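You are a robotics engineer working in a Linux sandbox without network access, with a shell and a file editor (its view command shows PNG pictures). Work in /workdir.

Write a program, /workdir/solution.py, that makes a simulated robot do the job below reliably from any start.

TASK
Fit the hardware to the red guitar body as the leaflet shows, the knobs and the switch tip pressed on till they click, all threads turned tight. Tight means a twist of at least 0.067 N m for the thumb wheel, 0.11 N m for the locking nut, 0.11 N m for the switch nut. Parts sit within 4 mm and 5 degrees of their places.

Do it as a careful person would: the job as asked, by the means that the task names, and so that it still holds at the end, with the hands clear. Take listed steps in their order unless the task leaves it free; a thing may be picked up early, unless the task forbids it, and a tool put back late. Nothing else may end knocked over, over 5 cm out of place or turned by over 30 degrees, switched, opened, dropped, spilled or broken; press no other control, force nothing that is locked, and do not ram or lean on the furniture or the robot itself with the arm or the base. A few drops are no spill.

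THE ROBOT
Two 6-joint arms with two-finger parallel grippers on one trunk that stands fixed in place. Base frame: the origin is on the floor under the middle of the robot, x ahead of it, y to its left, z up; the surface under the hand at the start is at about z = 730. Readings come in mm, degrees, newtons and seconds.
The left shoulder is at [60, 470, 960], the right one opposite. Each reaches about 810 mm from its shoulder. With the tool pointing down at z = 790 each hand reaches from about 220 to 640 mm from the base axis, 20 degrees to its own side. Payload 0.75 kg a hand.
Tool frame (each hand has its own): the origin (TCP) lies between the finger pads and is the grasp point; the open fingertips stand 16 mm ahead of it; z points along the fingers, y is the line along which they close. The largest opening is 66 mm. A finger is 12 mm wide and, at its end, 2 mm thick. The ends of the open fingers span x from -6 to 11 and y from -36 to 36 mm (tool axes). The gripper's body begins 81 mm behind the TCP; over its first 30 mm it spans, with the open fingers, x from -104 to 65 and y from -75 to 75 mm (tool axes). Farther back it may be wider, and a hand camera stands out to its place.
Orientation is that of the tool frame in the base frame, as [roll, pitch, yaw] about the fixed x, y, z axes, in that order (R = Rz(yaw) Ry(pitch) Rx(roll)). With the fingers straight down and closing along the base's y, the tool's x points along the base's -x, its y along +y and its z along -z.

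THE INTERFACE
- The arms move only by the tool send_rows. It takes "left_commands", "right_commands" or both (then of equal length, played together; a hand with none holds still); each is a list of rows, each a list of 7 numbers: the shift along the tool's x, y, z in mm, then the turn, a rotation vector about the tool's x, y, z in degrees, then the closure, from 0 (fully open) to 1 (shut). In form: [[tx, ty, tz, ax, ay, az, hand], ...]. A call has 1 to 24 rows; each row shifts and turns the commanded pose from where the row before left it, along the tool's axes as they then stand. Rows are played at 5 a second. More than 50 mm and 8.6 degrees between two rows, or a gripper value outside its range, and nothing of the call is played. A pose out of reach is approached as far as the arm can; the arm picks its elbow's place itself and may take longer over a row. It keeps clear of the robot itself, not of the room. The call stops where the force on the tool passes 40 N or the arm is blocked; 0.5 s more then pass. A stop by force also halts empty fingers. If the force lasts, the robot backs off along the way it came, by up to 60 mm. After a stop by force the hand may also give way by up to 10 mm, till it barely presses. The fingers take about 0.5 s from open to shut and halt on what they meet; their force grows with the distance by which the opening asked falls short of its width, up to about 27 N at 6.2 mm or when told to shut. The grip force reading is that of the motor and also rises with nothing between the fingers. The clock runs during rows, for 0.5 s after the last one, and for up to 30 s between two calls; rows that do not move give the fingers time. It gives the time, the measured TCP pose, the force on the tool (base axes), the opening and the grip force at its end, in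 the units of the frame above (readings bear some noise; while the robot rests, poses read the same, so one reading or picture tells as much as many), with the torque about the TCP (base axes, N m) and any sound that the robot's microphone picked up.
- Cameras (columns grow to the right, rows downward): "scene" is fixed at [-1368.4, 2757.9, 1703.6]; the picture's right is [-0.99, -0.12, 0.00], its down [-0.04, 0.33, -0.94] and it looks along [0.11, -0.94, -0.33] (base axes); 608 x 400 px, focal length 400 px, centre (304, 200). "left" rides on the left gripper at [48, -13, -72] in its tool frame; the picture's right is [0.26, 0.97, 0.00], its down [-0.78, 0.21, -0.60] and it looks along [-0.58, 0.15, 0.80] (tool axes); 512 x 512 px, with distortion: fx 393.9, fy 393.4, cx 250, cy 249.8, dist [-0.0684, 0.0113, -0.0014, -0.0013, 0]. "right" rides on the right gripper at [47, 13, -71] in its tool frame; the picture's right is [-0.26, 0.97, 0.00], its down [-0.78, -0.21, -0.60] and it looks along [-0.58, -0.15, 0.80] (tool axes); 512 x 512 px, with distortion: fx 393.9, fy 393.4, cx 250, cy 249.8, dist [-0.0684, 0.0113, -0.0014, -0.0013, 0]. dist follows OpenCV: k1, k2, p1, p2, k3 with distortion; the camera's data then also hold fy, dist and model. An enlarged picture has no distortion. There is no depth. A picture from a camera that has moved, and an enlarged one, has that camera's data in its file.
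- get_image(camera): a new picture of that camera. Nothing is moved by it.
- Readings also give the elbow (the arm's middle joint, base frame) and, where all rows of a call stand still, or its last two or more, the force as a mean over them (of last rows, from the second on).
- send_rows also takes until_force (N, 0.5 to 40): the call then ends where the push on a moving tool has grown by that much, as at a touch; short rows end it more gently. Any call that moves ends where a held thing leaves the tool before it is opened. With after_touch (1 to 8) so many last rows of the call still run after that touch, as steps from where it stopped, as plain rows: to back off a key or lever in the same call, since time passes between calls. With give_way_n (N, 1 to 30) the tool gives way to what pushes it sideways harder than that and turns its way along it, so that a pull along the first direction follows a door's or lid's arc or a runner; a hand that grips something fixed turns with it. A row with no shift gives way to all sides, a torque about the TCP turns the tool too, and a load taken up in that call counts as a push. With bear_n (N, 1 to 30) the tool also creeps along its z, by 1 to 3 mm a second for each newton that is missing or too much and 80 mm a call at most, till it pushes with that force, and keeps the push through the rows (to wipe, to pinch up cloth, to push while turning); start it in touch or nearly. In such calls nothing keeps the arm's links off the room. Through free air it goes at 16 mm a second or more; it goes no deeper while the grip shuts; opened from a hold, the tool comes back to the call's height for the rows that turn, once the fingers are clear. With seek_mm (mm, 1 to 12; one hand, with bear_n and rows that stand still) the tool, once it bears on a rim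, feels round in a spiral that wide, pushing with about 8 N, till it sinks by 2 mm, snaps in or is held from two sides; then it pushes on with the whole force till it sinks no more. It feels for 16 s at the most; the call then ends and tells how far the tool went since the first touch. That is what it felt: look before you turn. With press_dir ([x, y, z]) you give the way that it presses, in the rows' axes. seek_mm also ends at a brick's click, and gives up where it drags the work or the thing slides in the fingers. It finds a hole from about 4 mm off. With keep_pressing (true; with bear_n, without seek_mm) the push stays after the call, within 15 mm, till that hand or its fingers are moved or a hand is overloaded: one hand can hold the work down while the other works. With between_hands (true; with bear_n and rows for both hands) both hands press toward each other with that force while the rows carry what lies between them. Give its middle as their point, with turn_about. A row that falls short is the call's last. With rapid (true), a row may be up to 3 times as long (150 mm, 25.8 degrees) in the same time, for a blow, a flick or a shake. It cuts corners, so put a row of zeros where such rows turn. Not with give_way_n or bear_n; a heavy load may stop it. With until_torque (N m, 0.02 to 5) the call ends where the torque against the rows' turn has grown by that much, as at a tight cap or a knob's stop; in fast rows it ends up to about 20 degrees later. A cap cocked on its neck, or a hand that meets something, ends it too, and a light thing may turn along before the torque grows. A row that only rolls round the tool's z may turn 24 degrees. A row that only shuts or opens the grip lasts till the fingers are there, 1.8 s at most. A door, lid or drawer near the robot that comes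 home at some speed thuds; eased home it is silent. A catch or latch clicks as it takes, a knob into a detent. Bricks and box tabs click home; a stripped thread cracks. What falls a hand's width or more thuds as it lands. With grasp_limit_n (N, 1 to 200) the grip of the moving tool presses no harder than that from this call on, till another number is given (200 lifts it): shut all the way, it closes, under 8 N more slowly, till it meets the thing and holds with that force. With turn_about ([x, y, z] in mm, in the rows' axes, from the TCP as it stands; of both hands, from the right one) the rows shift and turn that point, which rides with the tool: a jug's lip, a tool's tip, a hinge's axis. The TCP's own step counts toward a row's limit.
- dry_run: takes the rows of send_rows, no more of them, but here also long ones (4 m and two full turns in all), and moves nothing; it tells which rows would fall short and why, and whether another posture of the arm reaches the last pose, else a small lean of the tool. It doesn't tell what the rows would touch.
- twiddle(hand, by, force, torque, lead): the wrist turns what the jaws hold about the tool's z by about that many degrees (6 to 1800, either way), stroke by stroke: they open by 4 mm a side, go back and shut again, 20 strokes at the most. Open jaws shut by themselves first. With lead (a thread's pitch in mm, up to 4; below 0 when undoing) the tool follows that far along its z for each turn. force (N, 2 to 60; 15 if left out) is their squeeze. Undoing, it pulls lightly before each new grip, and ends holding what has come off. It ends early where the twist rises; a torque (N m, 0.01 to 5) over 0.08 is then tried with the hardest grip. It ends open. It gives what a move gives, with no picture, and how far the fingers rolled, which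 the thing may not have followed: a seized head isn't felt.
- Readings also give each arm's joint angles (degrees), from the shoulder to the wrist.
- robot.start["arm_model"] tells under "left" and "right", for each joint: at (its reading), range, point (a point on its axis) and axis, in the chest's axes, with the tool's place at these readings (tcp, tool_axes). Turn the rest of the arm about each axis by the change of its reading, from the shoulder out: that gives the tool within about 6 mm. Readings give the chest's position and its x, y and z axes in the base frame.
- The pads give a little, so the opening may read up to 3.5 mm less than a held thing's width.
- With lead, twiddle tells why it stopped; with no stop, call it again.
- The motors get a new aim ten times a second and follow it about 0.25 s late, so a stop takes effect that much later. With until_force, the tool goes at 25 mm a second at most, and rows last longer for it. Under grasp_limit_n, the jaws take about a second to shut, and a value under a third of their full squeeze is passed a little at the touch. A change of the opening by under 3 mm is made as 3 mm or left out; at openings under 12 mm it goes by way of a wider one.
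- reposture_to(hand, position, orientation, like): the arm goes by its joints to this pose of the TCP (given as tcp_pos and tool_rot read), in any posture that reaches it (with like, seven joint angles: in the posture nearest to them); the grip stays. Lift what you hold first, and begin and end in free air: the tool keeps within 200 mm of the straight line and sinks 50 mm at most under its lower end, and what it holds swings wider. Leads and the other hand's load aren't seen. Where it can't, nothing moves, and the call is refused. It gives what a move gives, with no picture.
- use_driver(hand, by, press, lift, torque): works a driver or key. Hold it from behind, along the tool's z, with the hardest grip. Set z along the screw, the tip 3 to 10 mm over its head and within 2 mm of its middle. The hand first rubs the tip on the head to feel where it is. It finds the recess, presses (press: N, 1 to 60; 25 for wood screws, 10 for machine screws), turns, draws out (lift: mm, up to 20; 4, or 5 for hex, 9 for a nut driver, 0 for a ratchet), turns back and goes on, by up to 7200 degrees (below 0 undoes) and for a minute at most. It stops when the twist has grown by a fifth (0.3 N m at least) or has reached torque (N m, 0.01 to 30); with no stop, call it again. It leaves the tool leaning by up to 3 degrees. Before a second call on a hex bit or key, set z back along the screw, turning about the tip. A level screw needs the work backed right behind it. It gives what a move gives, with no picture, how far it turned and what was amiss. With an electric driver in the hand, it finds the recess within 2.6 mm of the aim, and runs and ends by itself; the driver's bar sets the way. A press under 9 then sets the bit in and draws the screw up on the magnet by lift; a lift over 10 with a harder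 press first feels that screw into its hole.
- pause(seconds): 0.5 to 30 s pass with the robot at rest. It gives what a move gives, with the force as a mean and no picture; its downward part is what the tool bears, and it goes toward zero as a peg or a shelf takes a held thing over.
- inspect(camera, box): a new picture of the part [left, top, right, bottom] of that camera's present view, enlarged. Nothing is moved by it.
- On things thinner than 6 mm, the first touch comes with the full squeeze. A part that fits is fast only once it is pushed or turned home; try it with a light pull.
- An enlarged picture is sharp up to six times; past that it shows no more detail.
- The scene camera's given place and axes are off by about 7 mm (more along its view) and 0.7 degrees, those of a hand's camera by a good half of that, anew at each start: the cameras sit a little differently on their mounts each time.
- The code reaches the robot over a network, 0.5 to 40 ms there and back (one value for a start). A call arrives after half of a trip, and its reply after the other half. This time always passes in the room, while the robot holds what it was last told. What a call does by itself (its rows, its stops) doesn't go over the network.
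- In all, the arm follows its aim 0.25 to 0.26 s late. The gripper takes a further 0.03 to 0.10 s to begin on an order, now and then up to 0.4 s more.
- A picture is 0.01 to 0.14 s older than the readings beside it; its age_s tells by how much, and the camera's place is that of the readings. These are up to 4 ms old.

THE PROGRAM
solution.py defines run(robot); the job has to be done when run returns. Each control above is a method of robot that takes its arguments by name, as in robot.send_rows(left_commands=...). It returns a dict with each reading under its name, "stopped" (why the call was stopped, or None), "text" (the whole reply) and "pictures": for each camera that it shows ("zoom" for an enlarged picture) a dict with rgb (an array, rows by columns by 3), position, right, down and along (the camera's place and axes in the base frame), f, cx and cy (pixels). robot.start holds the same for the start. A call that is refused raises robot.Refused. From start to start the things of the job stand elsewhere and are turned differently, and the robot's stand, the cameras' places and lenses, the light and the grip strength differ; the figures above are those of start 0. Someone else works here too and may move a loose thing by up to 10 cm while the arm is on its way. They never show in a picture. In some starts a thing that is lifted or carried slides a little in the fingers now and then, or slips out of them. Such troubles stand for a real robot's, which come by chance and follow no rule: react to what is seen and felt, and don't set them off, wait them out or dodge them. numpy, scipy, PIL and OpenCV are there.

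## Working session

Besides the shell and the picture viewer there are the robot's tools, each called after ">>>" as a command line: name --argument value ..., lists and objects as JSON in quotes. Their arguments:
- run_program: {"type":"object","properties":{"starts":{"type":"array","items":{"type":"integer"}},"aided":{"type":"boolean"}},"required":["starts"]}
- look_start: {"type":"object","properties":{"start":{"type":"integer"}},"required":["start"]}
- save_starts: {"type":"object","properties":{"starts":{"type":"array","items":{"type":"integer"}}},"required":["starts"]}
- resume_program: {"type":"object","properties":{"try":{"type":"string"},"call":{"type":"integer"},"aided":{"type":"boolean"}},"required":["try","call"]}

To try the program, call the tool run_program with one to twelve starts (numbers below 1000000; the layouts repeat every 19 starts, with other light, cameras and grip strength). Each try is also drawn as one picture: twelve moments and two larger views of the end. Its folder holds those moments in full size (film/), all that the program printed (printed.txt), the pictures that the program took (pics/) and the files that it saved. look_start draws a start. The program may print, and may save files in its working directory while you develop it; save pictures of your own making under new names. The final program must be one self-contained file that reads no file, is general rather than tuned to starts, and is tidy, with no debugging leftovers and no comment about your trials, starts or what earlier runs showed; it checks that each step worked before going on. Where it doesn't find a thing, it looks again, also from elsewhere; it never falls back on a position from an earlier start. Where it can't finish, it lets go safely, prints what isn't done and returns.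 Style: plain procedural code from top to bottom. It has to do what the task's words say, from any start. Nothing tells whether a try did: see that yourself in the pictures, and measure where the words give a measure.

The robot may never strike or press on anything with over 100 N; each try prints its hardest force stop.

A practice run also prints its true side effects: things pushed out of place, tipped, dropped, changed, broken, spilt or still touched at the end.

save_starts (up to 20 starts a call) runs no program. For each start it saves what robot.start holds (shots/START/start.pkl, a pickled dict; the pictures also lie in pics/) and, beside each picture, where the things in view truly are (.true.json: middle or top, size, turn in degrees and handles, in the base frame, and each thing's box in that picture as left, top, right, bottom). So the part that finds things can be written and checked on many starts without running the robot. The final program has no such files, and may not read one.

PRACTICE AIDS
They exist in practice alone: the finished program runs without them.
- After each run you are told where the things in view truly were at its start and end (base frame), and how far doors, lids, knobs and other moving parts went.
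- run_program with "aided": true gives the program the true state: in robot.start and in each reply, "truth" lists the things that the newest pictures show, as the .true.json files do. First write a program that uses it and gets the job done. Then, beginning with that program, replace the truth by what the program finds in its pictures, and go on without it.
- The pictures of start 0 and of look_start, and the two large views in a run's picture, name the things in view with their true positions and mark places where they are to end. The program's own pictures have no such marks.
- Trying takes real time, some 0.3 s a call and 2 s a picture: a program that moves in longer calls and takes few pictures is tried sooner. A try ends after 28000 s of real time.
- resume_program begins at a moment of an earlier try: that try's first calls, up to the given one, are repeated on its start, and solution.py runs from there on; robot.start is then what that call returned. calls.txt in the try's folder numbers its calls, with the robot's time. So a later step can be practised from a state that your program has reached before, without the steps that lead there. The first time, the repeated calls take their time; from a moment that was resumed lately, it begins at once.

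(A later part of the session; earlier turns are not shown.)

```bash
cd /workdir/dev; cat src/f_pick.py src/h_job.py
```

```text
# ------------------------------------------------------------------ finding and picking parts

def is_round(part):
    length, width, _ = KINDS[part["kind"]]["size"]
    return length == width


def part_pieces(part):
    """The corners of the convex pieces that make up the part."""
    kind = KINDS[part["kind"]]
    x, y, z = kind["size"]
    if is_round(part):
        return [np.vstack([circle(0, 0, height, x / 2, ANY, 12)[:, :3] for height in (0, z)])]
    box = np.array([(i / 2, j / 2, k) for i in (-1, 1) for j in (-1, 1) for k in (0, 1)])
    if "window" not in kind:
        return [box * [x, y, z]]
    corners = np.vstack([box * [x, y, z], box * [*kind["window"], z]])
    return [corners[side * corners[:, axis] > 0] for axis in (0, 1) for side in (-1, 1)]


def behind_held(view):
    """The view without the part that the hand holds."""
    view = {**view, "mask": view["mask"].copy()}
    part = ARMS[view["hand"]]["holds"]
    for corners in part_pieces(part) if part else ():
        cover(view, apply(view["tool"] @ part["in_tool"], corners))
    return view


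def colour_agrees(view, part, pose):
    """Tells a gold knob from a black one."""
    kind = KINDS[part["kind"]]
    if "gold" not in kind:
        return True
    top = apply(pose, circle(0, 0, kind["size"][2], 7, ANY)[:, :3])
    red, _, blue = np.median(sample(view["image"], project(view, view["camera"], top[None]))[0], 0)
    return (red - blue > 45 or red > 190) == kind["gold"]


def fit_part(view, part, guesses, spread):
    """The best fit of the part's edges from any of the guesses, and the share of them that match."""
    fits = [fit(view, KINDS[part["kind"]]["edges"], guess, spread, (9, 7, 5, 3, 2, 2)) for guess in guesses]
    best = max(fits, key=lambda found: found["share"] * found["count"])
    return best["pose"], best["share"] * (best["count"] > 12)


def spot_lying(view, part, reach):
    """Finds the part near where it was last seen.  Its height is changed only where the picture asks for it."""
    guesses, turn = [part["pose"]], 0.1 if is_round(part) else 3
    if reach:
        rows = KINDS[part["kind"]]["edges"](apply(inv(part["pose"]), view["camera"][:3, 3]))
        guesses += [pose for _, pose in scan(view, rows, part["pose"], reach, [0] if is_round(part) else range(-6, 7, 2), 1.0, 2)]
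    pose, share = fit_part(view, part, guesses, [0.1, 0.1, turn, 3, 3, 0.01])
    other, other_share = fit_part(view, part, guesses, [turn / 3, turn / 3, turn, 3, 3, 3])
    if other_share > share + (0.15 if is_round(part) else 0.05):
        pose, share = other, other_share
    if share < 0.55:
        return False
    part["pose"] = levelled(pose, pose[2, 3])
    return True


def support(point):
    """The height of what lies under a point."""
    body = WORLD["body"]["pose"]
    x, y, _ = apply(inv(body), [*point[:2], BODY_Z])
    if cv2.pointPolygonTest(np.float32(BODY_OUTLINE), (x, y), False) > 0:
        return apply(body, [x, y, 0])[2]
    on_board = (np.abs(apply(inv(WORLD["board"]["pose"]), [*point[:2], BOARD_Z])[:2]) < BOARD_HALF).all()
    return BOARD_Z if on_board else BENCH_Z


def whereabouts(part):
    return WORLD["board"]["pose"] @ level(*part["slot"]) if part["slot"] else part["pose"]


def search(view, part, point, reach):
    """Looks for the part on its holder, on its place and lying round a point; tells whether it was found."""
    kind, best = KINDS[part["kind"]], None
    refit(view, "body")
    for other in PARTS:
        if other["fitted"] and is_round(other) and is_round(part) and other["spot"] != part["spot"]:
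            cover(view, apply(place_of(other, KINDS[other["kind"]]["home"]), *part_pieces(other)))
    others = [place_of(other, 0) if other["fitted"] else whereabouts(other) for other in PARTS
              if other is not part and (other["fitted"] or other["slot"])]
    guesses = [(seated_pose(part), None, 4, 0.15)]
    if part["holder"]:
        guesses.append((WORLD["board"]["pose"] @ level(*part["holder"]), part["holder"], 1, 0.08))
    for z in {round(support(point + r * unit(a)), -1) for r in (0, reach / 2, reach) for a in range(0, 360, 30)}:
        around = level(*point[:2], z)
        rows = kind["edges"](apply(inv(around), view["camera"][:3, 3]))
        for _, guess in scan(view, rows, around, reach, [0] if is_round(part) else range(-88, 91, 4), 1.5, 6):
            height = support(guess[:3, 3])
            if abs(height - z) < 6 and all(norm((other - guess)[:2, 3]) > 8 for other in others):
                guesses.append((levelled(guess, height), None, 1, 0))
    for guess, slot, doubt, bonus in guesses:
        spread = [0.3, 0.3, 0.1, 3, 3, doubt] if is_round(part) else [0.3 * doubt, doubt, 3, 3, 3, doubt]
        found = fit(view, kind["edges"], guess, spread, (7, 5, 3, 2, 2))
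        as_guessed = norm(difference(guess, found["pose"])[3:] / [doubt ** 0.5, doubt ** 0.5, doubt]) < 2.5
        share = found["share"] + bonus * as_guessed
        if (found["count"] > 0.7 * len(rows) and share > (best[0] if best else 0.8)
                and colour_agrees(view, part, found["pose"])):
            best = share, found["pose"], slot if as_guessed else None
    if best:
        part["pose"], part["slot"] = levelled(best[1], best[1][2, 3]), best[2]
    return best is not None


def find_part(part):
    """Looks for a part round the place where it was last known to be, from one side after another."""
    last = whereabouts(part)[:3, 3]
    hand = "left" if last[1] > 100 else "right"
    yaw = outward(hand, last)
    park(OTHER[hand])
    ARMS[hand]["opening"] = FULL_OPENING
    for swing, ahead, aside in ((0, 0, 0), (40, 0, 70), (-40, 0, -70), (15, 90, 0), (-15, -90, 0)):
        point = last + ahead * unit(yaw) + aside * unit(yaw + 90)
        point[2] = support(point)
        lean = np.interp(norm(point[:2] - SHOULDER[hand]), [480, 680], [0, 25])
        travel(hand, viewpoint(hand, point, 300, yaw + swing, lean))
        if search(look(hand), part, point, 150):
            return True
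    return False


def grasp_pose(part, yaw, lean, along):
    """The tool pose that has the part between the pads; a long part far away is taken by its near half."""
    kind = KINDS[part["kind"]]
    pad = 1.3 if "twist" in kind else 3.0
    grip = kind["grip"] if part["slot"] else max(kind["grip"], 0.3 if kind["size"][2] > 4 else -0.7)
    middle = (max(grip, 0) + kind["size"][2]) / 2
    slant = np.radians(lean)
    depth = FINGER_END - (middle - grip - (8.3 - pad) * np.sin(slant)) / np.cos(slant)
    along = 0 if is_round(part) else along - 1.5 * max(lean - 25, 0)
    return pointing(apply(part["pose"], [along, 0, middle]), yaw, lean, depth) @ level(-pad, 0, 0)


def obstacles(part):
    """Points on all that is known to stand higher than what the part lies on."""
    body = np.vstack([body_edges(np.array([0, 0, 500.0])), polygon(BODY_OUTLINE, 0, ANY, 3)])
    points = [apply(WORLD["body"]["pose"], body[:, :3]), *part["felt"],
              apply(WORLD["board"]["pose"], rectangle(*BOARD_HALF, 0, ANY, 6)[:, :3])]
    for other in PARTS:
        if other["holder"] and other["holder"][2]:
            x, y, z = other["holder"]
            stub = circle(0, 0, z + 4, 4, ANY) if is_round(other) else rectangle(34, 18, z + 4, ANY)
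            points.append(apply(WORLD["board"]["pose"] @ level(x, y, 0), stub[:, :3]))
        if other is not part and (other["fitted"] or other["seen"]):
            pose = place_of(other, KINDS[other["kind"]]["home"]) if other["fitted"] else whereabouts(other)
            x, y, z = KINDS[other["kind"]]["size"]
            top = circle(0, 0, z, x / 2, ANY) if is_round(other) else rectangle(x / 2, y / 2, z, ANY)
            points.append(apply(pose, top[:, :3]))
    points = np.vstack(points)
    return points[points[:, 2] > part["pose"][2, 3] + 2]


def plan_grasp(hand, part):
    """Yaw, lean, shift along the part and opening with which the hand reaches it and keeps clear of its neighbours."""
    things, width, plans = obstacles(part), KINDS[part["kind"]]["size"][1], []
    cramped = is_round(part) and part["pose"][0, 3] < 245
    for change in range(-80, 81, 20):
        yaw = facing(hand, part["pose"][:3, 3]) + change if is_round(part) else heading(part["pose"])
        lean, along = 0, change / 4
        while lean < 47 and stretch(hand, grasp_pose(part, yaw, lean, along)) > np.interp(lean, [18, 35], [572, 587]):
            lean += 1
        pose = grasp_pose(part, yaw, lean, along)
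        x, y, z = apply(inv(pose), things).T
        up = FINGER_END - z
        for room in (22, 14, 8):
            opening = min(width + room, FULL_OPENING)
            gaps = np.max([-up, -1.6 - 0.36 * up - x, x - 8.3 - 0.2 * up,
                           width / 2 - np.abs(y), np.abs(y) - opening / 2 - 2 - 0.44 * up], axis=0)
            merit = gaps.min(initial=3) - (0.2 if cramped else 0.02) * abs(change) + 0.06 * room - 0.04 * lean
            plans.append((merit - past_wall(pose) - max(stretch(hand, pose) - 587, 0), yaw, lean, along, opening))
    return max(plans)[1:]


def check_hold(view, part):
    """Tells whether the part is between the fingers, and notes where the picture shows it."""
    if ARMS[view["hand"]]["holds"] is not part:
        return False
    guess = view["tool"] @ part["in_tool"]
    swivel = KINDS[part["kind"]].get("swivel", 0.5 if is_round(part) else 3)
    loose = [0.3, 2 * swivel, 0.1, 4, 1, 3]
    pose, share = fit_part(view, part, [guess], [0.3, swivel, 0.1 if is_round(part) else 1, 3, 1, 0.1])
    if share < (0.6 if is_round(part) else 0.75):
        slid = fit_part(view, part, [guess @ level(x, 0, z) for x in (0, -4, 4) for z in (0, -4, 4)], loose)
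        pose, share = slid if slid[1] > max(share + 0.12, 0.78) else (pose, share)
    elif abs(difference(guess, pose)[3]) > 1.2:
        pose, share = fit_part(view, part, [pose], loose)
    if share > 0.6:
        part["in_tool"] = inv(view["tool"]) @ pose
    return True


def take_hold(hand, part):
    """Shuts the fingers on the part where it lies; tells whether they have it."""
    arm = ARMS[hand]
    yaw, lean, along, arm["opening"] = plan_grasp(hand, part)
    part["pose"] = level(*part["pose"][:3, 3], yaw)
    travel(hand, within_reach(hand, raised(grasp_pose(part, yaw, lean, along), 50)))
    for height, reach in ((7, 14), (0, 0), (None, 0)):
        view = look(hand)
        board_stands = not (part["slot"] and reach) or refit(view, "board")
        if reach:
            part["pose"] = level(*whereabouts(part)[:3, 3], yaw)
        if not board_stands or not spot_lying(view, part, reach):
            rise(hand, 45)
            return False
        if height is not None:
            goal = raised(grasp_pose(part, heading(part["pose"]), lean, along), height)
            if not settle(hand, goal, 3.0 if height else 0.9) and (tool_pose(hand) - goal)[2, 3] > 2.5:
                tips = [(3.3, side * (arm["opening"] / 2 + 1), FINGER_END) for side in (-1, 1)]
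                part["felt"].append(apply(tool_pose(hand), tips))
                rise(hand, 45)
                return False
    ease(hand, 0.4)
    set_opening(hand, 0, grasp_limit_n=200)
    part["in_tool"] = inv(tool_pose(hand)) @ part["pose"]
    part["in_tool"][1, 3] = 0
    if not gripping(hand, part):
        let_go(hand, part)
        return False
    part["slot"], arm["holds"] = None, part
    return True


def pick(hand, part):
    """Takes the part up from where it lies; tells whether the hand has it."""
    if not take_hold(hand, part):
        return False
    rise(hand, 35)
    return check_hold(look(hand), part)


# ------------------------------------------------------------------ the job

def begin(robot):
    """Sets up what is known at the start; the poses only tell where to look first."""
    start = robot.start
    WORLD.clear()
    WORLD.update(robot=robot, reply=start, chest=np.array(start["chest position"], float),
                 sightings=[], stands=[], clicks=0)
    for name, edges, pose in (("body", body_edges, level(550, 0, BODY_Z)), ("board", board_edges, level(520, -425, BOARD_Z))):
        WORLD[name] = {"edges": edges, "pose": pose, "z": pose[2, 3], "tilt": 0.15, "stand": None}
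    PARTS[:] = [{"kind": kind, "spot": spot, "place": level(*spot, 0), "holder": slot, "slot": slot,
                 "pose": level(440 if "pickup" in kind else 640, 300, BENCH_Z),
                 "seen": slot is not None, "fitted": False, "felt": [], "turned": 0.0}
                for kind, spot, slot in STEPS]
    for hand in HANDS:
        picture = start["pictures"][hand]
        axes = Rotation.from_matrix(np.array([picture["right"], picture["down"], picture["along"]]).T).as_matrix()
        ARMS[hand] = {"model": start["arm_model"][hand], "errors": np.zeros(len(ERROR_SPREAD)),
                      "mount": inv(read_pose(hand)) @ frame(axes, picture["position"]),
                      "aim": read_pose(hand), "lag": np.zeros(6), "opening": FULL_OPENING, "holds": None}


def prepare():
    """Calibrates the cameras and the arms, and draws the body within reach; tells whether all that worked."""
    if not (all(calibrate_camera(hand) for hand in HANDS)
            and all(survey(name, name) or survey(name, name) for name in ("board", "body")) and draw_body_near()):
        return False
    survey("body", "body near")
    return True


def install(part):
    """Fetches, seats and fastens one part; tells whether it is fast in its place.

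    After any mishap it looks where the part is and goes on from there.
    """
    kind, tried = KINDS[part["kind"]], False
    for _ in range(14):
        if not (part["seen"] or find_part(part) or set_upright(part)):
            return False
        part["pose"], part["seen"] = whereabouts(part), False
        if on_thread(part):
            seated = resume_turning("right", part)
        else:
            seated, tried = fetch(part) and seat("right", part), False
        if seated:
            if fasten("right", part) and ("clicks" in kind or in_place("right", part) or tried):
                return True
            part["pose"], part["seen"], tried = seated_pose(part), "clicks" in kind, True
        elif ARMS["right"]["holds"]:
            part["seen"] = put_down("right", part, 45)
    return False


def finish():
    for hand in HANDS:
        if ARMS[hand]["holds"]:
            put_down(hand, ARMS[hand]["holds"], 45)
        ARMS[hand]["opening"] = FULL_OPENING
        park(hand)


def run(robot):
    begin(robot)
    try:
        if prepare():
            for part in PARTS:
                part["fitted"] = install(part)
                if not part["fitted"]:
                    break
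                if part["spot"] == STUDS[0]:
                    keep_body_clear()
        else:
            print("The body and the parts board could not be found and brought within reach.")
    except robot.Refused as refusal:
        print("A move was refused:", refusal)
        for hand in HANDS:
            forget_aim(hand)
    finish()
    missing = [part["kind"] for part in PARTS if not part["fitted"]]
    print("Not done: " + ", ".join(missing) if missing else "All parts are fitted.")
```

```bash
cd /workdir/dev; cat src/g_fit.py; cat src/z_dev.py
```

```text
# ------------------------------------------------------------------ setting parts down

def place_of(part, height):
    return WORLD["body"]["pose"] @ raised(part["place"], height)


def seated_pose(part):
    """Where the part sits once it has been set on its place and turned as far as it has."""
    kind = KINDS[part["kind"]]
    return place_of(part, np.interp(part["turned"], [0, kind.get("run", 1)], [kind["rest"], kind["home"]]))


def carrying(hand, part, pose):
    """The tool pose that has the held part at the pose; a round part may face any way."""
    if is_round(part):
        pose = pose @ level(0, 0, 0, facing(hand, pose[:3, 3]) - heading(pose))
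    return pose @ inv(part["in_tool"])


def held_height(hand, part):
    return (inv(WORLD["body"]["pose"]) @ tool_pose(hand) @ part["in_tool"])[2, 3]


def push_down(hand, depth, force=6.0):
    """Goes down in short steps until the tool is held up or has come that far."""
    arm, start = ARMS[hand], tool_pose(hand)[2, 3]
    free, sent = WORLD["reply"][hand + "_wrist_force"][2], 0.0
    while True:
        step = min(2.5, max(depth - (start - tool_pose(hand)[2, 3]), 1.0))
        sent += step
        done = play({hand: line(arm["aim"], raised(arm["aim"], -step), 1.3)})
        gone, push = start - tool_pose(hand)[2, 3], WORLD["reply"][hand + "_wrist_force"][2] - free
        if not done or gone > depth - 0.5 or push > force or sent - gone > 9:
            return gone


def let_go(hand, part):
    kind = KINDS[part["kind"]]
    ease(hand)
    ARMS[hand]["holds"] = None
    set_opening(hand, kind["size"][1] + kind.get("room", 12), grasp_limit_n=200)
    rise(hand, 45)


def sees_body(hand):
    """Takes a close look past the held part; if that doesn't show the body, the other hand seeks it."""
    view = look(hand)
    check_hold(view, ARMS[hand]["holds"])
    if refit(view, "body"):
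        return True
    find_again(OTHER[hand], "body")
    park(OTHER[hand])
    return False


def lower_on_tail(hand, part, attitude):
    """Brings the held part down on the body's tail in that attitude; tells whether the hand still has it."""
    def over(height):
        return carrying(hand, part, WORLD["body"]["pose"] @ level(*TAIL, height) @ attitude)

    for _ in range(2):
        travel(hand, within_reach(hand, over(35)))
        if not ARMS[hand]["holds"] or sees_body(hand):
            break
    if ARMS[hand]["holds"]:
        travel(hand, over(6))
        push_down(hand, held_height(hand, part) - attitude[2, 3] + 0.5, 4)
    if not ARMS[hand]["holds"]:
        return False
    pose = tool_pose(hand) @ part["in_tool"]
    part["pose"] = levelled(pose, support(pose[:3, 3]))
    return True


def put_down(hand, part, turn):
    """Lays the held part on the body's tail, turned so far from the body's x; tells whether it lies there."""
    if not lower_on_tail(hand, part, level(0, 0, 0, turn)):
        return False
    let_go(hand, part)
    return True


def top_side(hand, tipped):
    """To which side (1: left, -1: right) the top of a tipped part faces.

    A pickup's base shows by its thin bright ear; the top of a bridge or tailpiece stands out beyond its side face.
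    """
    def colours(xs, ys, z):
        strips = apply(tipped["pose"], [[(x, y, z) for x in xs] for y in ys])
        return sample(view["image"], project(view, view["camera"], strips)).mean(1)

    _, width, height = KINDS[tipped["kind"]]["size"]
    travel(hand, viewpoint(hand, tipped["pose"][:3, 3], 170, heading(tipped["pose"])))
    view = look(hand)
    spot_lying(view, tipped, 14)
    if "pickup" in tipped["kind"]:
        light = colours((-41, -39.5, -38), np.arange(-18, 18.1, 0.5), 25).min(1)
        ridge = light[4:-4] - np.maximum(light[:-8], light[8:])
        return 1 if ridge.argmax() < len(ridge) / 2 else -1
    left, face, right = colours(range(-28, 29, 2), (width / 2, 0, -width / 2), 0.75 * height)
    return 1 if norm(left - face) < norm(right - face) else -1


def roll_over(hand, fallen, side):
    """Raises that side of the held part past its balance and draws the fingers away, so that it falls onto the next face.

    It is tilted at an angle to the arm's plane, where the wrist would have to pass through straight.
    """
    kind, body = KINDS[fallen["kind"]], WORLD["body"]["pose"]
    tail, width = apply(body, [*TAIL, 90]), kind["size"][1]
    yaw = outward(hand, tail) + 40 * side
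    tilt = frame(spin([kind["tilt"] * side, 0, 0]), np.zeros(3)) @ level(0, side * width / 2, 0)
    travel(hand, pointing(tail, outward(hand, tail)))
    if lower_on_tail(hand, fallen, level(0, 0, 0, yaw - heading(body) - 90 * side) @ tilt):
        ease(hand)
        ARMS[hand]["holds"] = None
        set_opening(hand, width + 6)
        glide(hand, [shifted(tool_pose(hand), [0, 0, 3] - 28 * unit(yaw))], 7, free=False)
        rise(hand, 45)


def set_upright(part):
    """Looks for a long part that lies the wrong way up and rolls it back; tells whether it was then found upright.

    The left hand rolls it on the body's tail; one that lies far from that hand is first brought there as it is.
    """
    for _ in range(8):
        ways = ({**part, "kind": kind} for kind in KINDS[part["kind"]].get("fallen", ()))
        fallen = next(filter(find_part, ways), None)
        if fallen is None:
            break
        hand = "left" if fallen["pose"][1, 3] > -100 else "right"
        near = hand == "left" and plan_grasp(hand, fallen)[1] <= 15
        park(OTHER[hand])
        side = top_side(hand, fallen) if near and "tipped" in fallen["kind"] else -1
        if pick(hand, fallen):
            if near:
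                roll_over(hand, fallen, side)
            else:
                put_down(hand, fallen, -60 if hand == "left" else 0)
        part["pose"] = fallen["pose"]
        if find_part(part):
            return True
    return False


def fetch(part):
    """Tells whether the right hand has got the part.  What lies beyond its reach, the left hand lays on the body's tail."""
    hand = "right" if part["pose"][1, 3] < -100 or plan_grasp("right", part)[1] < 25 else "left"
    slanting = plan_grasp(hand, part)[1] > 15
    park(OTHER[hand])
    if pick(hand, part):
        if hand == "right":
            return True
        part["seen"] = put_down(hand, part, -60 if slanting else 45)
    elif part["slot"]:
        find_again("right", "board")
    return False


def on_seat(hand, part):
    """Tells whether the held part is on its seat; it may have slid off beside it, or caught at one end and tipped."""
    kind, pose = KINDS[part["kind"]], tool_pose(hand) @ part["in_tool"]
    x, y, z = (inv(seated_pose(part)) @ pose)[:3, 3]
    if is_round(part):
        return z < (kind["entry"] - kind["rest"]) / 2 and np.hypot(x, y) < 3.5
    return z < 3 and abs(difference(seated_pose(part), pose)[1]) < 3.5


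def seat(hand, part):
    """Sets the held part on its place; tells whether it has gone down as far as it should."""
    kind, arm, WORLD["clicks"], part["turned"] = KINDS[part["kind"]], ARMS[hand], 0, 0.0
    travel(hand, within_reach(hand, carrying(hand, part, place_of(part, kind["entry"] + 60))))
    if arm["holds"]:
        sees_body(hand)
    for attempt, (along, across) in enumerate(((0, 0), (0, 0), (1, 0), (-1, 0), (0, 1), (0, -1), (2, 0), (-2, 0))):
        if not arm["holds"]:
            return False
        travel(hand, within_reach(hand, carrying(hand, part, place_of(part, kind["entry"] + 28))))
        view = look(hand)
        if not check_hold(view, part):
            return False
        refit(view, "body")
        offset = spin([0, 0, outward(hand, view["tool"][:3, 3])]) @ [0.9 * along, 0.9 * across, 0]
        lower(hand, shifted(carrying(hand, part, place_of(part, kind["entry"] + 8)), offset))
        settle(hand, shifted(carrying(hand, part, place_of(part, kind["entry"] + 3)), offset), 0.6)
        if not arm["holds"]:
            return False
        push_down(hand, held_height(hand, part) - kind["rest"] + kind.get("beyond", 3))
        down = on_seat(hand, part) and check_hold(look(hand), part) and on_seat(hand, part)
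        if "clicks" in kind:
            if down:
                bear_down(hand, 24, held_height(hand, part) - kind["home"] + 2.5)
            down = WORLD["clicks"] > 0 or (down and attempt > 1)
        if down:
            return True
        rise(hand, 25)
    return False


# ------------------------------------------------------------------ making parts fast

SPARE_TURN = 900  # a part that turns this much farther than its thread is long has not caught it


def follow_thread(hand, part):
    """Moves the body to where a picture shows the part on its thread: the body creeps while threads are turned."""
    expected = seated_pose(part)
    guesses = [expected @ level(x, y, 0) for x, y in ((0, 0), (3, 0), (-3, 0), (0, 3), (0, -3))]
    pose, share = fit_part(look(hand), part, guesses, [0.1, 0.1, 0.1, 3, 3, 0.7])
    if share > 0.6:
        WORLD["body"]["pose"] = shifted(WORLD["body"]["pose"], (pose - expected)[:3, 3] * [1, 1, 0])


def regrip(hand, part, angle, pad):
    """Lets go of a part on its thread, turns the wrist to the angle and takes hold again; tells whether it has it."""
    kind = KINDS[part["kind"]]
    for _ in range(3):
        if gripping(hand, part):
            ease(hand)
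        else:
            rise(hand, 20)
        set_opening(hand, kind["size"][1] + 11)
        roll(hand, angle - read_joints(hand)[5])
        follow_thread(hand, part)
        goal = raised(seated_pose(part), kind.get("turning", kind["grip"]))
        goal = goal @ level(0, 0, 0, heading(inv(goal) @ tool_pose(hand))) @ frame(np.diag([1, -1, -1]), [-pad, 0, FINGER_END])
        if (np.abs(difference(goal, tool_pose(hand))) > [3, 3, 3, 1.5, 2.5, 1.8]).any():
            settle(hand, goal, 1.1)
            ease(hand, 0.4)
        set_opening(hand, 0, grasp_limit_n=kind["squeeze"])
        if gripping(hand, part):
            return True
    return False


def run_down(hand, part):
    """Turns the part down its thread; tells whether it has come to the stop."""
    kind, stalls = KINDS[part["kind"]], 0
    has_it = (gripping(hand, part) and tool_pose(hand)[2, 2] < -0.995) or regrip(hand, part, read_joints(hand)[5], 0.5)
    while has_it and part["turned"] < kind["run"] + SPARE_TURN:
        start = read_joints(hand)[5]
        fast = np.clip(kind["run"] - 100 - part["turned"], 0, 150 - start)
        free = (fast < 1 or roll(hand, fast, until_torque=0.1)) and roll(hand, 150 - start - fast, 9, until_torque=0.04)
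        part["turned"] += max(read_joints(hand)[5] - start, 30)
        stalls = 0 if free or read_joints(hand)[5] - start > 90 else stalls + 1
        if gripping(hand, part) and not free and (part["turned"] > kind["run"] - 100 or stalls > 3):
            part["turned"] = kind["run"]
            return True
        has_it = regrip(hand, part, -150, 0.5)
    return False


def pull_tight(hand, part):
    """Turns on until the twist asked for is felt, then some strokes more, so that it stays; tells whether it did."""
    kind, felt, strokes = KINDS[part["kind"]], False, 0
    for _ in range(10 + kind["strokes"]):
        if not regrip(hand, part, -25, 2.5):
            break
        if felt:
            roll(hand, 40, 5)
            strokes += gripping(hand, part)
        else:
            felt = not roll(hand, 50, 3, until_torque=kind["twist"]) and gripping(hand, part)
        if strokes == kind["strokes"]:
            return True
    return False


def on_thread(part):
    """Tells whether the part lies on its thread, where it must not be lifted."""
    kind = KINDS[part["kind"]]
    return ("twist" in kind and part["turned"] < kind["run"] + SPARE_TURN
            and norm((part["pose"] - seated_pose(part))[:2, 3]) < 6)


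def resume_turning(hand, part):
    """Takes hold of a part that lies on its thread; tells whether the fingers have it."""
    point = part["pose"][:3, 3]
    park(OTHER[hand])
    ARMS[hand]["opening"] = FULL_OPENING
    travel(hand, raised(pointing(point, facing(hand, point), 0, FINGER_END), 20))
    if not regrip(hand, part, read_joints(hand)[5], 0.5):
        let_go(hand, part)
        return False
    push_down(hand, 2)
    return True


def bear_down(hand, force, depth):
    """Pushes harder and harder, until a click, that force or that depth.

    Each joint is given just its share of a push straight down: a push from the side would jam the part.
    """
    start = tool_pose(hand)[2, 3]
    for push in np.minimum(np.arange(11, force + 10, 3), force):
        if WORLD["clicks"] or start - tool_pose(hand)[2, 3] > depth:
            return
        reply, aim = WORLD["reply"], ARMS[hand]["aim"]
        excess = np.r_[reply[hand + "_moment"], np.degrees(np.subtract(reply[hand + "_wrist_force"], [0, 0, push])) / 1000]
        turn = chain(hand, read_joints(hand))[1].T @ excess / STIFFNESS
        if not play({hand: [chain(hand, joints_for(hand, aim) + np.clip(turn, -0.5, 0.5))[0]]}):
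            return


def press_from_above(hand, part):
    kind = KINDS[part["kind"]]
    top = place_of(part, kind["rest"] + kind["size"][2] + 4)[:3, 3]
    pose = pointing(top, facing(hand, top), 0, FINGER_END) @ level(-3.3, 0, 0)
    ARMS[hand]["opening"] = 0
    travel(hand, raised(pose, 10))
    settle(hand, pose, 0.8)
    push_down(hand, 7)
    bear_down(hand, 33, kind["rest"] - kind["home"] + 3)
    ease(hand)
    rise(hand, 40)


def fasten(hand, part):
    """Screws or presses the seated part home and lets go; tells whether that was felt or heard."""
    kind, fast = KINDS[part["kind"]], True
    ARMS[hand]["holds"] = None
    if "twist" in kind:
        fast = run_down(hand, part) and pull_tight(hand, part)
    let_go(hand, part)
    if "clicks" in kind:
        for _ in range(2):
            if not WORLD["clicks"]:
                press_from_above(hand, part)
        fast = WORLD["clicks"] > 0
    return fast


def in_place(hand, part):
    """Tells whether a picture shows the part at home, and notes where a part with play has come to lie."""
    kind = KINDS[part["kind"]]
    ARMS[hand]["opening"] = FULL_OPENING
    for swing, distance in ((0, 170), (45, 190), (-45, 190), (0, 230)):
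        point = place_of(part, kind["home"] + kind["size"][2] / 2)[:3, 3]
        travel(hand, viewpoint(hand, point, distance, outward(hand, point) + swing - 10))
        view = look(hand)
        refit(view, "body")
        home = place_of(part, kind["home"])
        pose, share = fit_part(view, part, [home], [1.5, 1.5, 2, 2, 2, 3])
        if share > 0.55 and (np.abs(difference(home, pose)) < [4, 4, 4, 2.5, 2.5, 3.2]).all():
            pose, share = fit_part(view, part, [home], [0.1, 0.1, 2, 2, 2, 0.1])
            if share > 0.55 and "play" in kind:
                step = np.clip(difference(home, pose), -kind["play"], kind["play"]) * [0, 0, 1, 1, 1, 0]
                for other in PARTS:
                    if other["spot"] == part["spot"]:
                        other["place"] = nudge(other["place"], step)
            return True
    return False


# ================================================================== development only
import pickle, os, sys, time, traceback
np.set_printoptions(precision=2, suppress=True, linewidth=220)
DEV = {"n": 0, "k": 0, "log": None, "part": None, "depth": 0}
def dlog(*a):
    if DEV["log"] is None: DEV["log"] = open("dev.txt", "w")
    print(*a, file=DEV["log"]); DEV["log"].flush()
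class Spy:
    def __init__(self, robot): self.r = robot; self.start = robot.start; self.Refused = robot.Refused
    def __getattr__(self, name):
        def f(**kw):
            r = getattr(self.r, name)(**kw); DEV["n"] += 1
            if "time_s" in r and "right_tcp_pos" in r:
                with open("calls.pkl", "ab") as fh: pickle.dump((DEV["n"], name, kw, {k: v for k, v in r.items() if k not in ("pictures", "truth")}), fh)
                hs = [h for h in HANDS if h + "_commands" in kw or kw.get("hand") == h] or ["right"]
                ex = {k: v for k, v in r.items() if not (k.startswith(("left_", "right_", "chest")) or k in ("text", "pictures", "truth", "stopped", "time_s", "stops so far", "head pan, tilt") or k.startswith("stopped") or "allow a turn" in k)}
                odd = ex or (r["stopped"] and "until_torque" not in kw)
                dlog("%s%d %.0fs" % ("!" if odd else "#", DEV["n"], r["time_s"]), name if name != "send_rows" else "", {k: v for k, v in kw.items() if "commands" not in k} or "",
                     *["%s %s F%s Mz%s o%s/%s" % (h[0], r[h + "_tcp_pos"], r[h + "_wrist_force"], r[h + "_moment"][2], r[h + "_opening"], r[h + "_finger_force"]) for h in hs], r["stopped"] or "", ex or "")
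            if "pictures" in r and name == "get_image": DEV["rgb"] = r["pictures"][kw["camera"]]["rgb"]
            if "truth" in r: DEV["truth"] = r["truth"]
            return r
        return f
_look, _fit, _begin, _push_down, _check_hold, _run = look, fit, begin, push_down, check_hold, run
def begin(robot): _begin(Spy(robot))
def truths():
    ts = DEV.get("truth") or []; return ts["things"] if isinstance(ts, dict) else ts
def look(*a, **k):
    DEV["truth"] = None; v = _look(*a, **k); v["id"] = DEV["n"]
    pickle.dump(({**{k: x for k, x in v.items() if k not in ("image", "mask")}, "mask": cv2.imencode(".png", v["mask"])[1], "truth": truths()}, cv2.imencode(".jpg", DEV["rgb"], [1, 96, cv2.IMWRITE_JPEG_SAMPLING_FACTOR, cv2.IMWRITE_JPEG_SAMPLING_FACTOR_444])[1], state()), open("v%04d.pkl" % DEV["n"], "wb"))
    if DEV["part"]: dlog("  T%d" % DEV["n"], *["%s y%s t%s |" % (t["centre"], t.get("yaw"), t.get("tilt")) for t in truths() if t["name"].endswith(DEV["part"]["kind"])])
    return v
def fit(view, model, guess, spread, *a):
    f = _fit(view, model, guess, spread, *a)
    dlog("    f%04d" % view.get("id", 0), model.__name__[:-6], f["count"], "%.2f" % f["share"], difference(guess, f["pose"]), f["pose"][:3, 3], "%.1f" % heading(f["pose"]))
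    return f
def push_down(hand, *a):
    p = ARMS[hand]["holds"]
    if p: show("over", inv(place_of(p, 0)) @ tool_pose(hand) @ p["in_tool"])
    r = _push_down(hand, *a)
    if p: show("down", inv(place_of(p, 0)) @ tool_pose(hand) @ p["in_tool"])
    return r
_settle = settle
def settle(hand, pose, tolerance, *a):
    n = DEV["n"]; r = _settle(hand, pose, tolerance, *a); dlog("      settle", tolerance, r, DEV["n"] - n, difference(pose, tool_pose(hand)), pose[:3, 3].round(), "%.0f" % stretch(hand, pose)); return r
_regrip = regrip
def regrip(hand, part, *a):
    b = WORLD["body"]["pose"]; r = _regrip(hand, part, *a); dlog("      regrip", r, "%.0f" % part["turned"], (WORLD["body"]["pose"] - b)[:2, 3], (inv(tool_pose(hand)) @ seated_pose(part))[:3, 3]); return r
def check_hold(view, part):
    r = _check_hold(view, part); show("in tool", part["in_tool"]); return r
def traced(name):
    f = globals()[name]
    def g(*a, **k):
        if name == "install": DEV["part"] = a[0]; checkpoint("i%d" % [p is a[0] for p in PARTS].index(True))
        t = time.process_time(); n = DEV["n"]; r = f(*a, **k)
        dlog("=", name, *[x["kind"] if isinstance(x, dict) else x for x in a if isinstance(x, (str, dict))], "->", r, "calls %d-%d" % (n, DEV["n"]), "t=%.0f" % WORLD["reply"]["time_s"], "cpu %.1f" % (time.process_time() - t))
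        if name in ("survey", "find_again"): T = WORLD[a[-1].split()[0]]["pose"]; dlog("      ", T[:3, 3], "%.1f" % heading(T), T[:2, 2] * 57.3, len(WORLD["stands"]))
        return r
    globals()[name] = g
for _n in "calibrate_camera survey find_again draw_body_near keep_body_clear find_part pick put_down top_side roll_over set_upright seat run_down pull_tight resume_turning press_from_above fasten in_place install".split(): traced(_n)
def state():
    W = {k: v for k, v in WORLD.items() if k not in ("robot", "reply")}
    for k in ("body", "board"): W[k] = {a: b for a, b in W[k].items() if a != "edges"}
    return pickle.dumps((W, ARMS, PARTS, DEV["n"], {k: v for k, v in WORLD["reply"].items() if k not in ("pictures", "truth")}))
def checkpoint(name):
    open("ck_%s.pkl" % name, "wb").write(state()); dlog("== checkpoint", name, DEV["n"])
def restore(robot, blob):
    W, A, P, n, reply = pickle.loads(blob); WORLD.clear(); WORLD.update(W); ARMS.update(A); PARTS[:] = P; DEV["n"] = n
    WORLD["body"]["edges"], WORLD["board"]["edges"] = body_edges, board_edges
    WORLD["robot"], WORLD["reply"] = Spy(robot), reply
def zoom(hand, point, half, name):
    v = {"camera": tool_pose(hand) @ ARMS[hand]["mount"], "f": 394, "fy": 394, "cx": 250, "cy": 250, "dist": [0] * 5}
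    u = np.clip(project(v, v["camera"], np.asarray(point, float)), half, 511 - half).astype(int)
    p = WORLD["robot"].inspect(camera=hand, box=[int(x) for x in (u[0] - half, u[1] - half, u[0] + half, u[1] + half)])["pictures"]["zoom"]
    cv2.imwrite(name + ".png", p["rgb"][:, :, ::-1])
def show(tag, T): dlog("      ", tag, T[:3, 3], T[:3, 2] * 57.3)
def watch(point, hand="left", dist=240, lean=38):
    P = viewpoint(hand, np.asarray(point, float), dist, outward(hand, point), lean)
    glide(hand, [within_reach(hand, raised(P, 60)), P])
```

```bash
cd /workdir/dev; head -c 9000 ../runs/058_start75/dev.txt | cut -c1-330; echo; cat ../runs/058_start75/printed.txt | head
```

```text
!1 5s   l [347.5, -10.4, 946.8] F[2.8, -4.3, 3.3] Mz0.03 o65.9/0.0 stopped in row 18 (left hand): the arm was blocked; the commanded pose is now the measured one 
#2 6s   l [347.2, -10.0, 935.1] F[1.0, -1.0, -2.3] Mz-0.01 o33.8/0.0  
    f0003 <l 104 0.86 [ 0.35  0.47 -0.41 -0.89  0.53 -0.47] [ 2.11  3.53 -6.47] -0.4
#4 7s   l [347.5, -9.8, 938.6] F[2.4, -2.2, -0.3] Mz0.03 o47.9/0.2  
    f0005 <l 104 0.89 [ 0.36 -0.11  0.39  0.18  0.25  1.82] [ 4.18  2.25 -1.18] 0.4
#6 8s   l [347.2, -10.0, 948.3] F[5.6, -8.7, 5.5] Mz0.0 o65.9/0.0  
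    f0007 <l 96 0.93 [ 0.32  0.    0.35  0.01  1.21 -1.13] [ 4.01  2.21 -1.13] 0.3
= calibrate_camera left -> True calls 0-7 t=8 cpu 0.7
#8 11s   r [290.4, -450.4, 938.6] F[0.1, -0.3, 3.0] Mz-0.01 o65.9/0.1  
#9 12s   r [290.2, -450.4, 938.0] F[0.8, -0.5, 0.9] Mz-0.02 o33.8/0.0  
    f0010 <l 104 1.00 [ 0.39  0.16 -0.6  -0.58  0.2  -0.51] [ -0.58   0.2  -12.51] -0.6
#11 13s   r [290.0, -450.4, 937.8] F[2.2, 0.3, 3.0] Mz0.01 o47.9/0.1  
    f0012 <l 97 0.99 [ 0.41  0.2  -0.61 -0.67  1.18 -0.26] [ -0.67   0.18 -12.26] -0.6
#13 14s   r [289.9, -450.4, 937.6] F[1.7, 0.1, 3.2] Mz0.05 o65.9/0.0  
    f0014 <l 82 1.00 [ 0.42  0.15 -0.6  -0.58  1.2  -0.31] [ -0.58   0.2  -12.31] -0.6
= calibrate_camera right -> True calls 7-14 t=14 cpu 0.5
#15 18s   r [433.6, -425.5, 958.0] F[1.6, -0.2, 4.4] Mz-0.03 o65.9/0.0  
    f0016 board 538 0.90 [ 3.2   3.58  1.03 -1.29 -0.31  0.35] [ 453.68 -397.33  739.35] -19.9
    f0016 board 1284 0.15 [ 2.98 -2.91  3.53 -0.36  4.56  4.18] [ 566.3  -443.11  743.18] -17.5
    f0016 board 1109 0.17 [-2.97  0.7  -0.4   1.61  0.67  0.86] [ 613.83 -371.37  739.86] 17.6
    f0016 board 1281 0.14 [-1.   -4.83 -0.09  1.81  0.15 -4.69] [ 574.27 -437.92  734.31] -18.0
    f0016 board 1261 0.15 [  0.21   6.14   0.95  -2.4    0.84 -13.79] [ 635.56 -460.86  725.21] -20.0
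    f0016 board 538 0.91 [ 3.2   3.58  1.03  5.17 -3.19  0.34] [ 453.68 -397.33  739.34] -19.9
#17 22s   r [351.4, -394.2, 906.9] F[0.8, 0.6, 3.6] Mz0.04 o65.9/0.1  
    f0018 board 1207 0.91 [-0.5   0.56 -0.04  0.4   0.42 -0.3 ] [ 453.03 -411.86  738.7 ] -16.3
    f0018 board 1004 0.48 [-0.53  1.46  0.31  0.16 -0.22 -2.97] [ 468.7  -357.2   736.03] -15.9
    f0018 board 1210 0.54 [ 0.08  1.06 -2.06 -6.23  4.25  0.21] [ 453.24 -413.49  739.21] -15.3
    f0018 board 1207 0.91 [-0.5   0.56 -0.04 -2.1   2.92 -0.3 ] [ 453.03 -411.86  738.7 ] -16.3
    f0018 board 1207 0.91 [-0.49  0.57 -3.04 -2.47 -6.96 -0.29] [ 453.03 -411.86  738.71] -16.3
    f0018 board 1233 0.36 [-0.17  1.6  -1.34 -7.59  0.66 -0.5 ] [ 456.59 -415.67  738.5 ] -14.6
#19 27s   r [378.0, -398.2, 849.9] F[1.4, 1.8, 3.2] Mz0.04 o65.9/0.0  
    f0020 board 554 0.93 [-0.34  0.24 -0.01 -1.3  -0.07  1.98] [ 460.21 -401.97  740.98] -11.9
    f0020 board 829 0.37 [-1.57  2.48  2.8  -1.87  4.93 -2.67] [ 471.22 -348.    736.33] -12.1
    f0020 board 572 0.49 [ 0.76 -2.    3.86  5.61  5.04  0.86] [ 457.57 -401.94  739.86] -14.0
    f0020 board 554 0.93 [-0.34  0.24 -0.01 -1.3  -0.07  1.98] [ 460.21 -401.97  740.98] -11.9
    f0020 board 550 0.40 [-0.07  5.28  1.54 -5.4   1.88 -0.47] [ 466.23 -401.54  738.53] -7.3
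    f0020 board 813 0.16 [ 1.64 -2.26 -0.27  4.23 -1.34  5.65] [ 517.91 -373.81  744.65] -3.2
#21 33s   r [372.9, -397.9, 850.6] F[1.0, 0.5, 2.6] Mz0.04 o65.9/0.1  
    f0022 board 619 0.95 [ 0.28  0.28  0.05 -0.04 -0.52  0.84] [ 460.8  -402.67  739.84] -10.1
    f0022 board 781 0.36 [ 0.31  2.65 -2.43 -0.6  -5.06 -3.54] [ 450.91 -456.33  735.46] -9.6
    f0022 board 619 0.95 [  0.3    0.27  -5.95   6.31 -11.23   0.85] [ 460.8  -402.66  739.85] -10.1
    f0022 board 619 0.95 [ 0.28  0.28  0.05 -0.04 -0.52  0.84] [ 460.8  -402.67  739.84] -10.1
    f0022 board 619 0.95 [ 0.28  0.29  3.05 -3.04  9.34  0.84] [ 460.81 -402.67  739.84] -10.1
    f0022 board 564 0.40 [-0.72  0.97 -2.31  4.78 -5.92 -0.38] [ 460.1  -394.79  738.62] -6.5
#23 37s   r [421.1, -424.1, 849.0] F[-0.7, -0.2, 1.0] Mz-0.04 o65.9/0.1  
    f0024 board 487 0.86 [ 0.08  0.27  0.01  0.15 -0.25  0.55] [ 467.37 -423.18  739.55] -13.3
    f0024 board 523 0.40 [ 0.12  1.23  2.96 -4.95 -5.44  1.89] [ 479.18 -425.9   740.89] -13.4
    f0024 board 487 0.86 [ 0.09  0.27 -5.98 -4.06  7.71  0.55] [ 467.37 -423.18  739.55] -13.3
    f0024 board 487 0.86 [ 0.08  0.27  0.01  0.15 -0.25  0.55] [ 467.37 -423.18  739.55] -13.3
    f0024 board 418 0.21 [-0.08  0.49 -0.32 -6.1   0.78  5.11] [ 469.03 -389.11  744.11] -13.7
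    f0024 board 487 0.86 [ 0.09  0.27  0.01 -9.85  2.25  0.55] [ 467.37 -423.18  739.55] -13.3
= survey board board -> True calls 14-24 t=37 cpu 4.1
       [ 467.32 -423.34  739.51] -13.4 [ 0.21 -0.15] 1
!25 39s   l [347.1, -8.3, 941.4] F[3.9, -8.2, 5.1] Mz-0.02 o65.9/0.0  {'left hand out of reach, approached as far as the arm can': 'row 2 (row 2: joint 3 at its end (1 is at the shoulder); short by 8.0 mm and 0.0 degrees)'}
#26 43s   r [467.0, -113.6, 962.1] F[10.1, 6.5, 4.3] Mz0.07 o65.9/0.0  
    f0027 body 350 0.99 [ 0.32 -0.04  1.38 -3.76 -2.    4.11] [576.14  -9.3  782.11] -1.6
    f0027 body 350 0.99 [ 0.31 -0.06 -4.62  8.66  0.24  4.11] [576.14  -9.31 782.11] -1.6
    f0027 body 350 0.99 [  0.31  -0.04   4.38 -18.84  -1.28   4.11] [576.13  -9.31 782.11] -1.6
!28 45s   l [353.3, -3.0, 928.3] F[-3.9, 7.1, -3.0] Mz0.11 o65.9/0.1  {'left hand out of reach, approached as far as the arm can': 'row 2 (row 2: joint 3 at its end (1 is at the shoulder); short by 9.0 mm and 0.0 degrees)'}
#29 49s   r [510.3, -140.3, 892.0] F[-12.2, -7.8, -2.3] Mz-0.01 o65.9/0.0  
    f0030 body 499 0.97 [ 0.15  0.3  -0.04  0.06 -2.11  0.51] [576.2   -9.6  778.51] -1.8
    f0030 body 489 0.20 [ 0.32  1.23 -1.92  2.5  -1.04  1.06] [566.2  -10.46 779.06] 2.4
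    f0030 body 510 0.24 [ 0.23  1.82  2.58  0.31  0.54 -0.36] [593.97  -9.99 777.64] -2.1
!31 50s   l [352.5, -4.0, 931.1] F[-0.1, 0.4, 1.1] Mz0.04 o65.9/0.1  {'left hand out of reach, approached as far as the arm can': 'row 2 (row 2: joint 3 at its end (1 is at the shoulder); short by 7.0 mm and 0.0 degrees)'}
#32 55s   r [480.0, -92.5, 892.5] F[3.3, 1.8, 3.5] Mz0.04 o65.9/0.1  
    f0033 body 223 0.97 [-0.02  0.1  -0.01 -2.19 -0.38  0.35] [577.03  -9.74 778.35] -1.7
    f0033 body 223 0.97 [-0.01  0.11 -3.01  7.77 -0.79  0.36] [577.02  -9.73 778.36] -1.7
    f0033 body 238 0.38 [-1.28 -0.36 -2.47  6.9  -0.5  -1.81] [566.15  -9.17 776.19] -1.2
#34 59s   r [277.3, -340.5, 933.4] F[-1.1, 0.7, 3.0] Mz0.03 o65.9/0.0  
!35 60s   l [350.8, -2.2, 920.9] F[3.8, -9.4, 5.2] Mz-0.01 o65.9/0.1  {'left hand out of reach, approached as far as the arm can': 'row 2 (row 2: joint 3 at its end (1 is at the shoulder); short by 7.0 mm and 0.0 degrees)'}
    f0036 body 416 0.98 [-1.9   1.75  0.27  3.07  0.88 -5.68] [553.32  -5.32 772.32] -1.6
    f0036 body 420 0.16 [-1.89  0.99  0.11 -0.17 -2.61  1.5 ] [562.63  -4.11 779.5 ] -1.7
    f0036 body 395 0.25 [-3.89  0.04  0.06  3.94 -3.42  2.26] [536.83  -6.38 780.26] 1.2
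!37 62s   l [350.2, -0.9, 911.4] F[-1.3, 1.9, 0.6] Mz-0.01 o65.9/0.0  {'left hand out of reach, approached as far as the arm can': 'row 2 (row 2: joint 2, 3 at its end (1 is at the shoulder); short by 8.0 mm and 0.0 degrees)'}
    f0038 body 415 0.97 [-2.63  1.17  0.11 -3.13 -1.8   0.58] [556.96  -8.07 778.58] -1.7
    f0038 body 424 0.17 [-0.51  0.96  0.59 -3.38 -4.08  2.11] [576.7   -8.46 780.11] -1.2
    f0038 body 383 0.23 [-3.01 -2.44 -3.33  1.94  0.45  0.98] [537.    -7.59 778.98] -2.1
!39 63s   l [350.4, -0.6, 908.0] F[4.5, -6.7, 3.6] Mz-0.02 o65.9/0.0  {'left hand out of reach, approached as far as the arm can': 'row 2 (row 2: joint 2, 3 at its end (1 is at the shoulder); short by 12.0 mm and 0.0 degrees)'}
    f0040 body 414 0.99 [-2.84 -0.17 -3.22 -4.02 -2.35  0.02] [578.02  -8.87 778.02] -2.1
    f0040 body 424 0.17 [-1.08  0.42  0.09 -1.23 -2.51  0.82] [600.68  -9.55 778.82] -1.8
    f0040 body 385 0.24 [-2.43 -3.77 -3.65  4.36 -0.28 -2.47] [558.8   -8.25 775.53] -2.4
!41 64s   l [350.5, 0.1, 902.9] F[4.8, -8.5, 4.2] Mz-0.01 o65.9/0.1  {'left hand out of reach, approached as far as the arm can': 'row 2 (row 2: joint 2, 3 at its end (1 is at the shoulder); short by 25.0 mm and 0.0 degrees)'}
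    f0042 body 414 0.97 [-0.03  0.04 -0.17 -2.68 -2.37 -0.24] [575.16  -6.55 777.76] -1.8
    f0042 body 423 0.24 [ -2.97   1.07  -0.85 -15.97  -3.14   7.37] [581.92  -5.01 785.37] -2.5
    f0042 body 414 0.97 [ -0.04   0.03  -0.18 -12.67  -2.37  -0.25] [575.17  -6.55 777.75] -1.8
= survey body body -> True calls 24-42 t=64 cpu 3.9
       [559.1   10.45 778.43] 0.5 [ 0.11 -0.08] 2
!43 66s   l [349.6, 2.2, 885.9] F[0.6, -2.1, -1.3] Mz0.06 o65.9/0.0  {'left hand out of reach, approached as far as the arm can': 'row 2 (row 2: joint 2, 3 at its end (1 is at the shoulder); short by 7.0 mm and 0.0 degrees)'}
!44 70s   r [499.1, -78.6, 866.8] F[-8.9, -9.4, -0.5] Mz0.0 o0.0/25.7  {'right hand out of reach, approached as far as the arm can': 'row 12 (row 12: the arm would meet the other arm; short by 18.0 mm and 1.0 degrees)', 'the right wrist leant on something, up to 5 N': ''}
!45 70s 

All parts are fitted.
```

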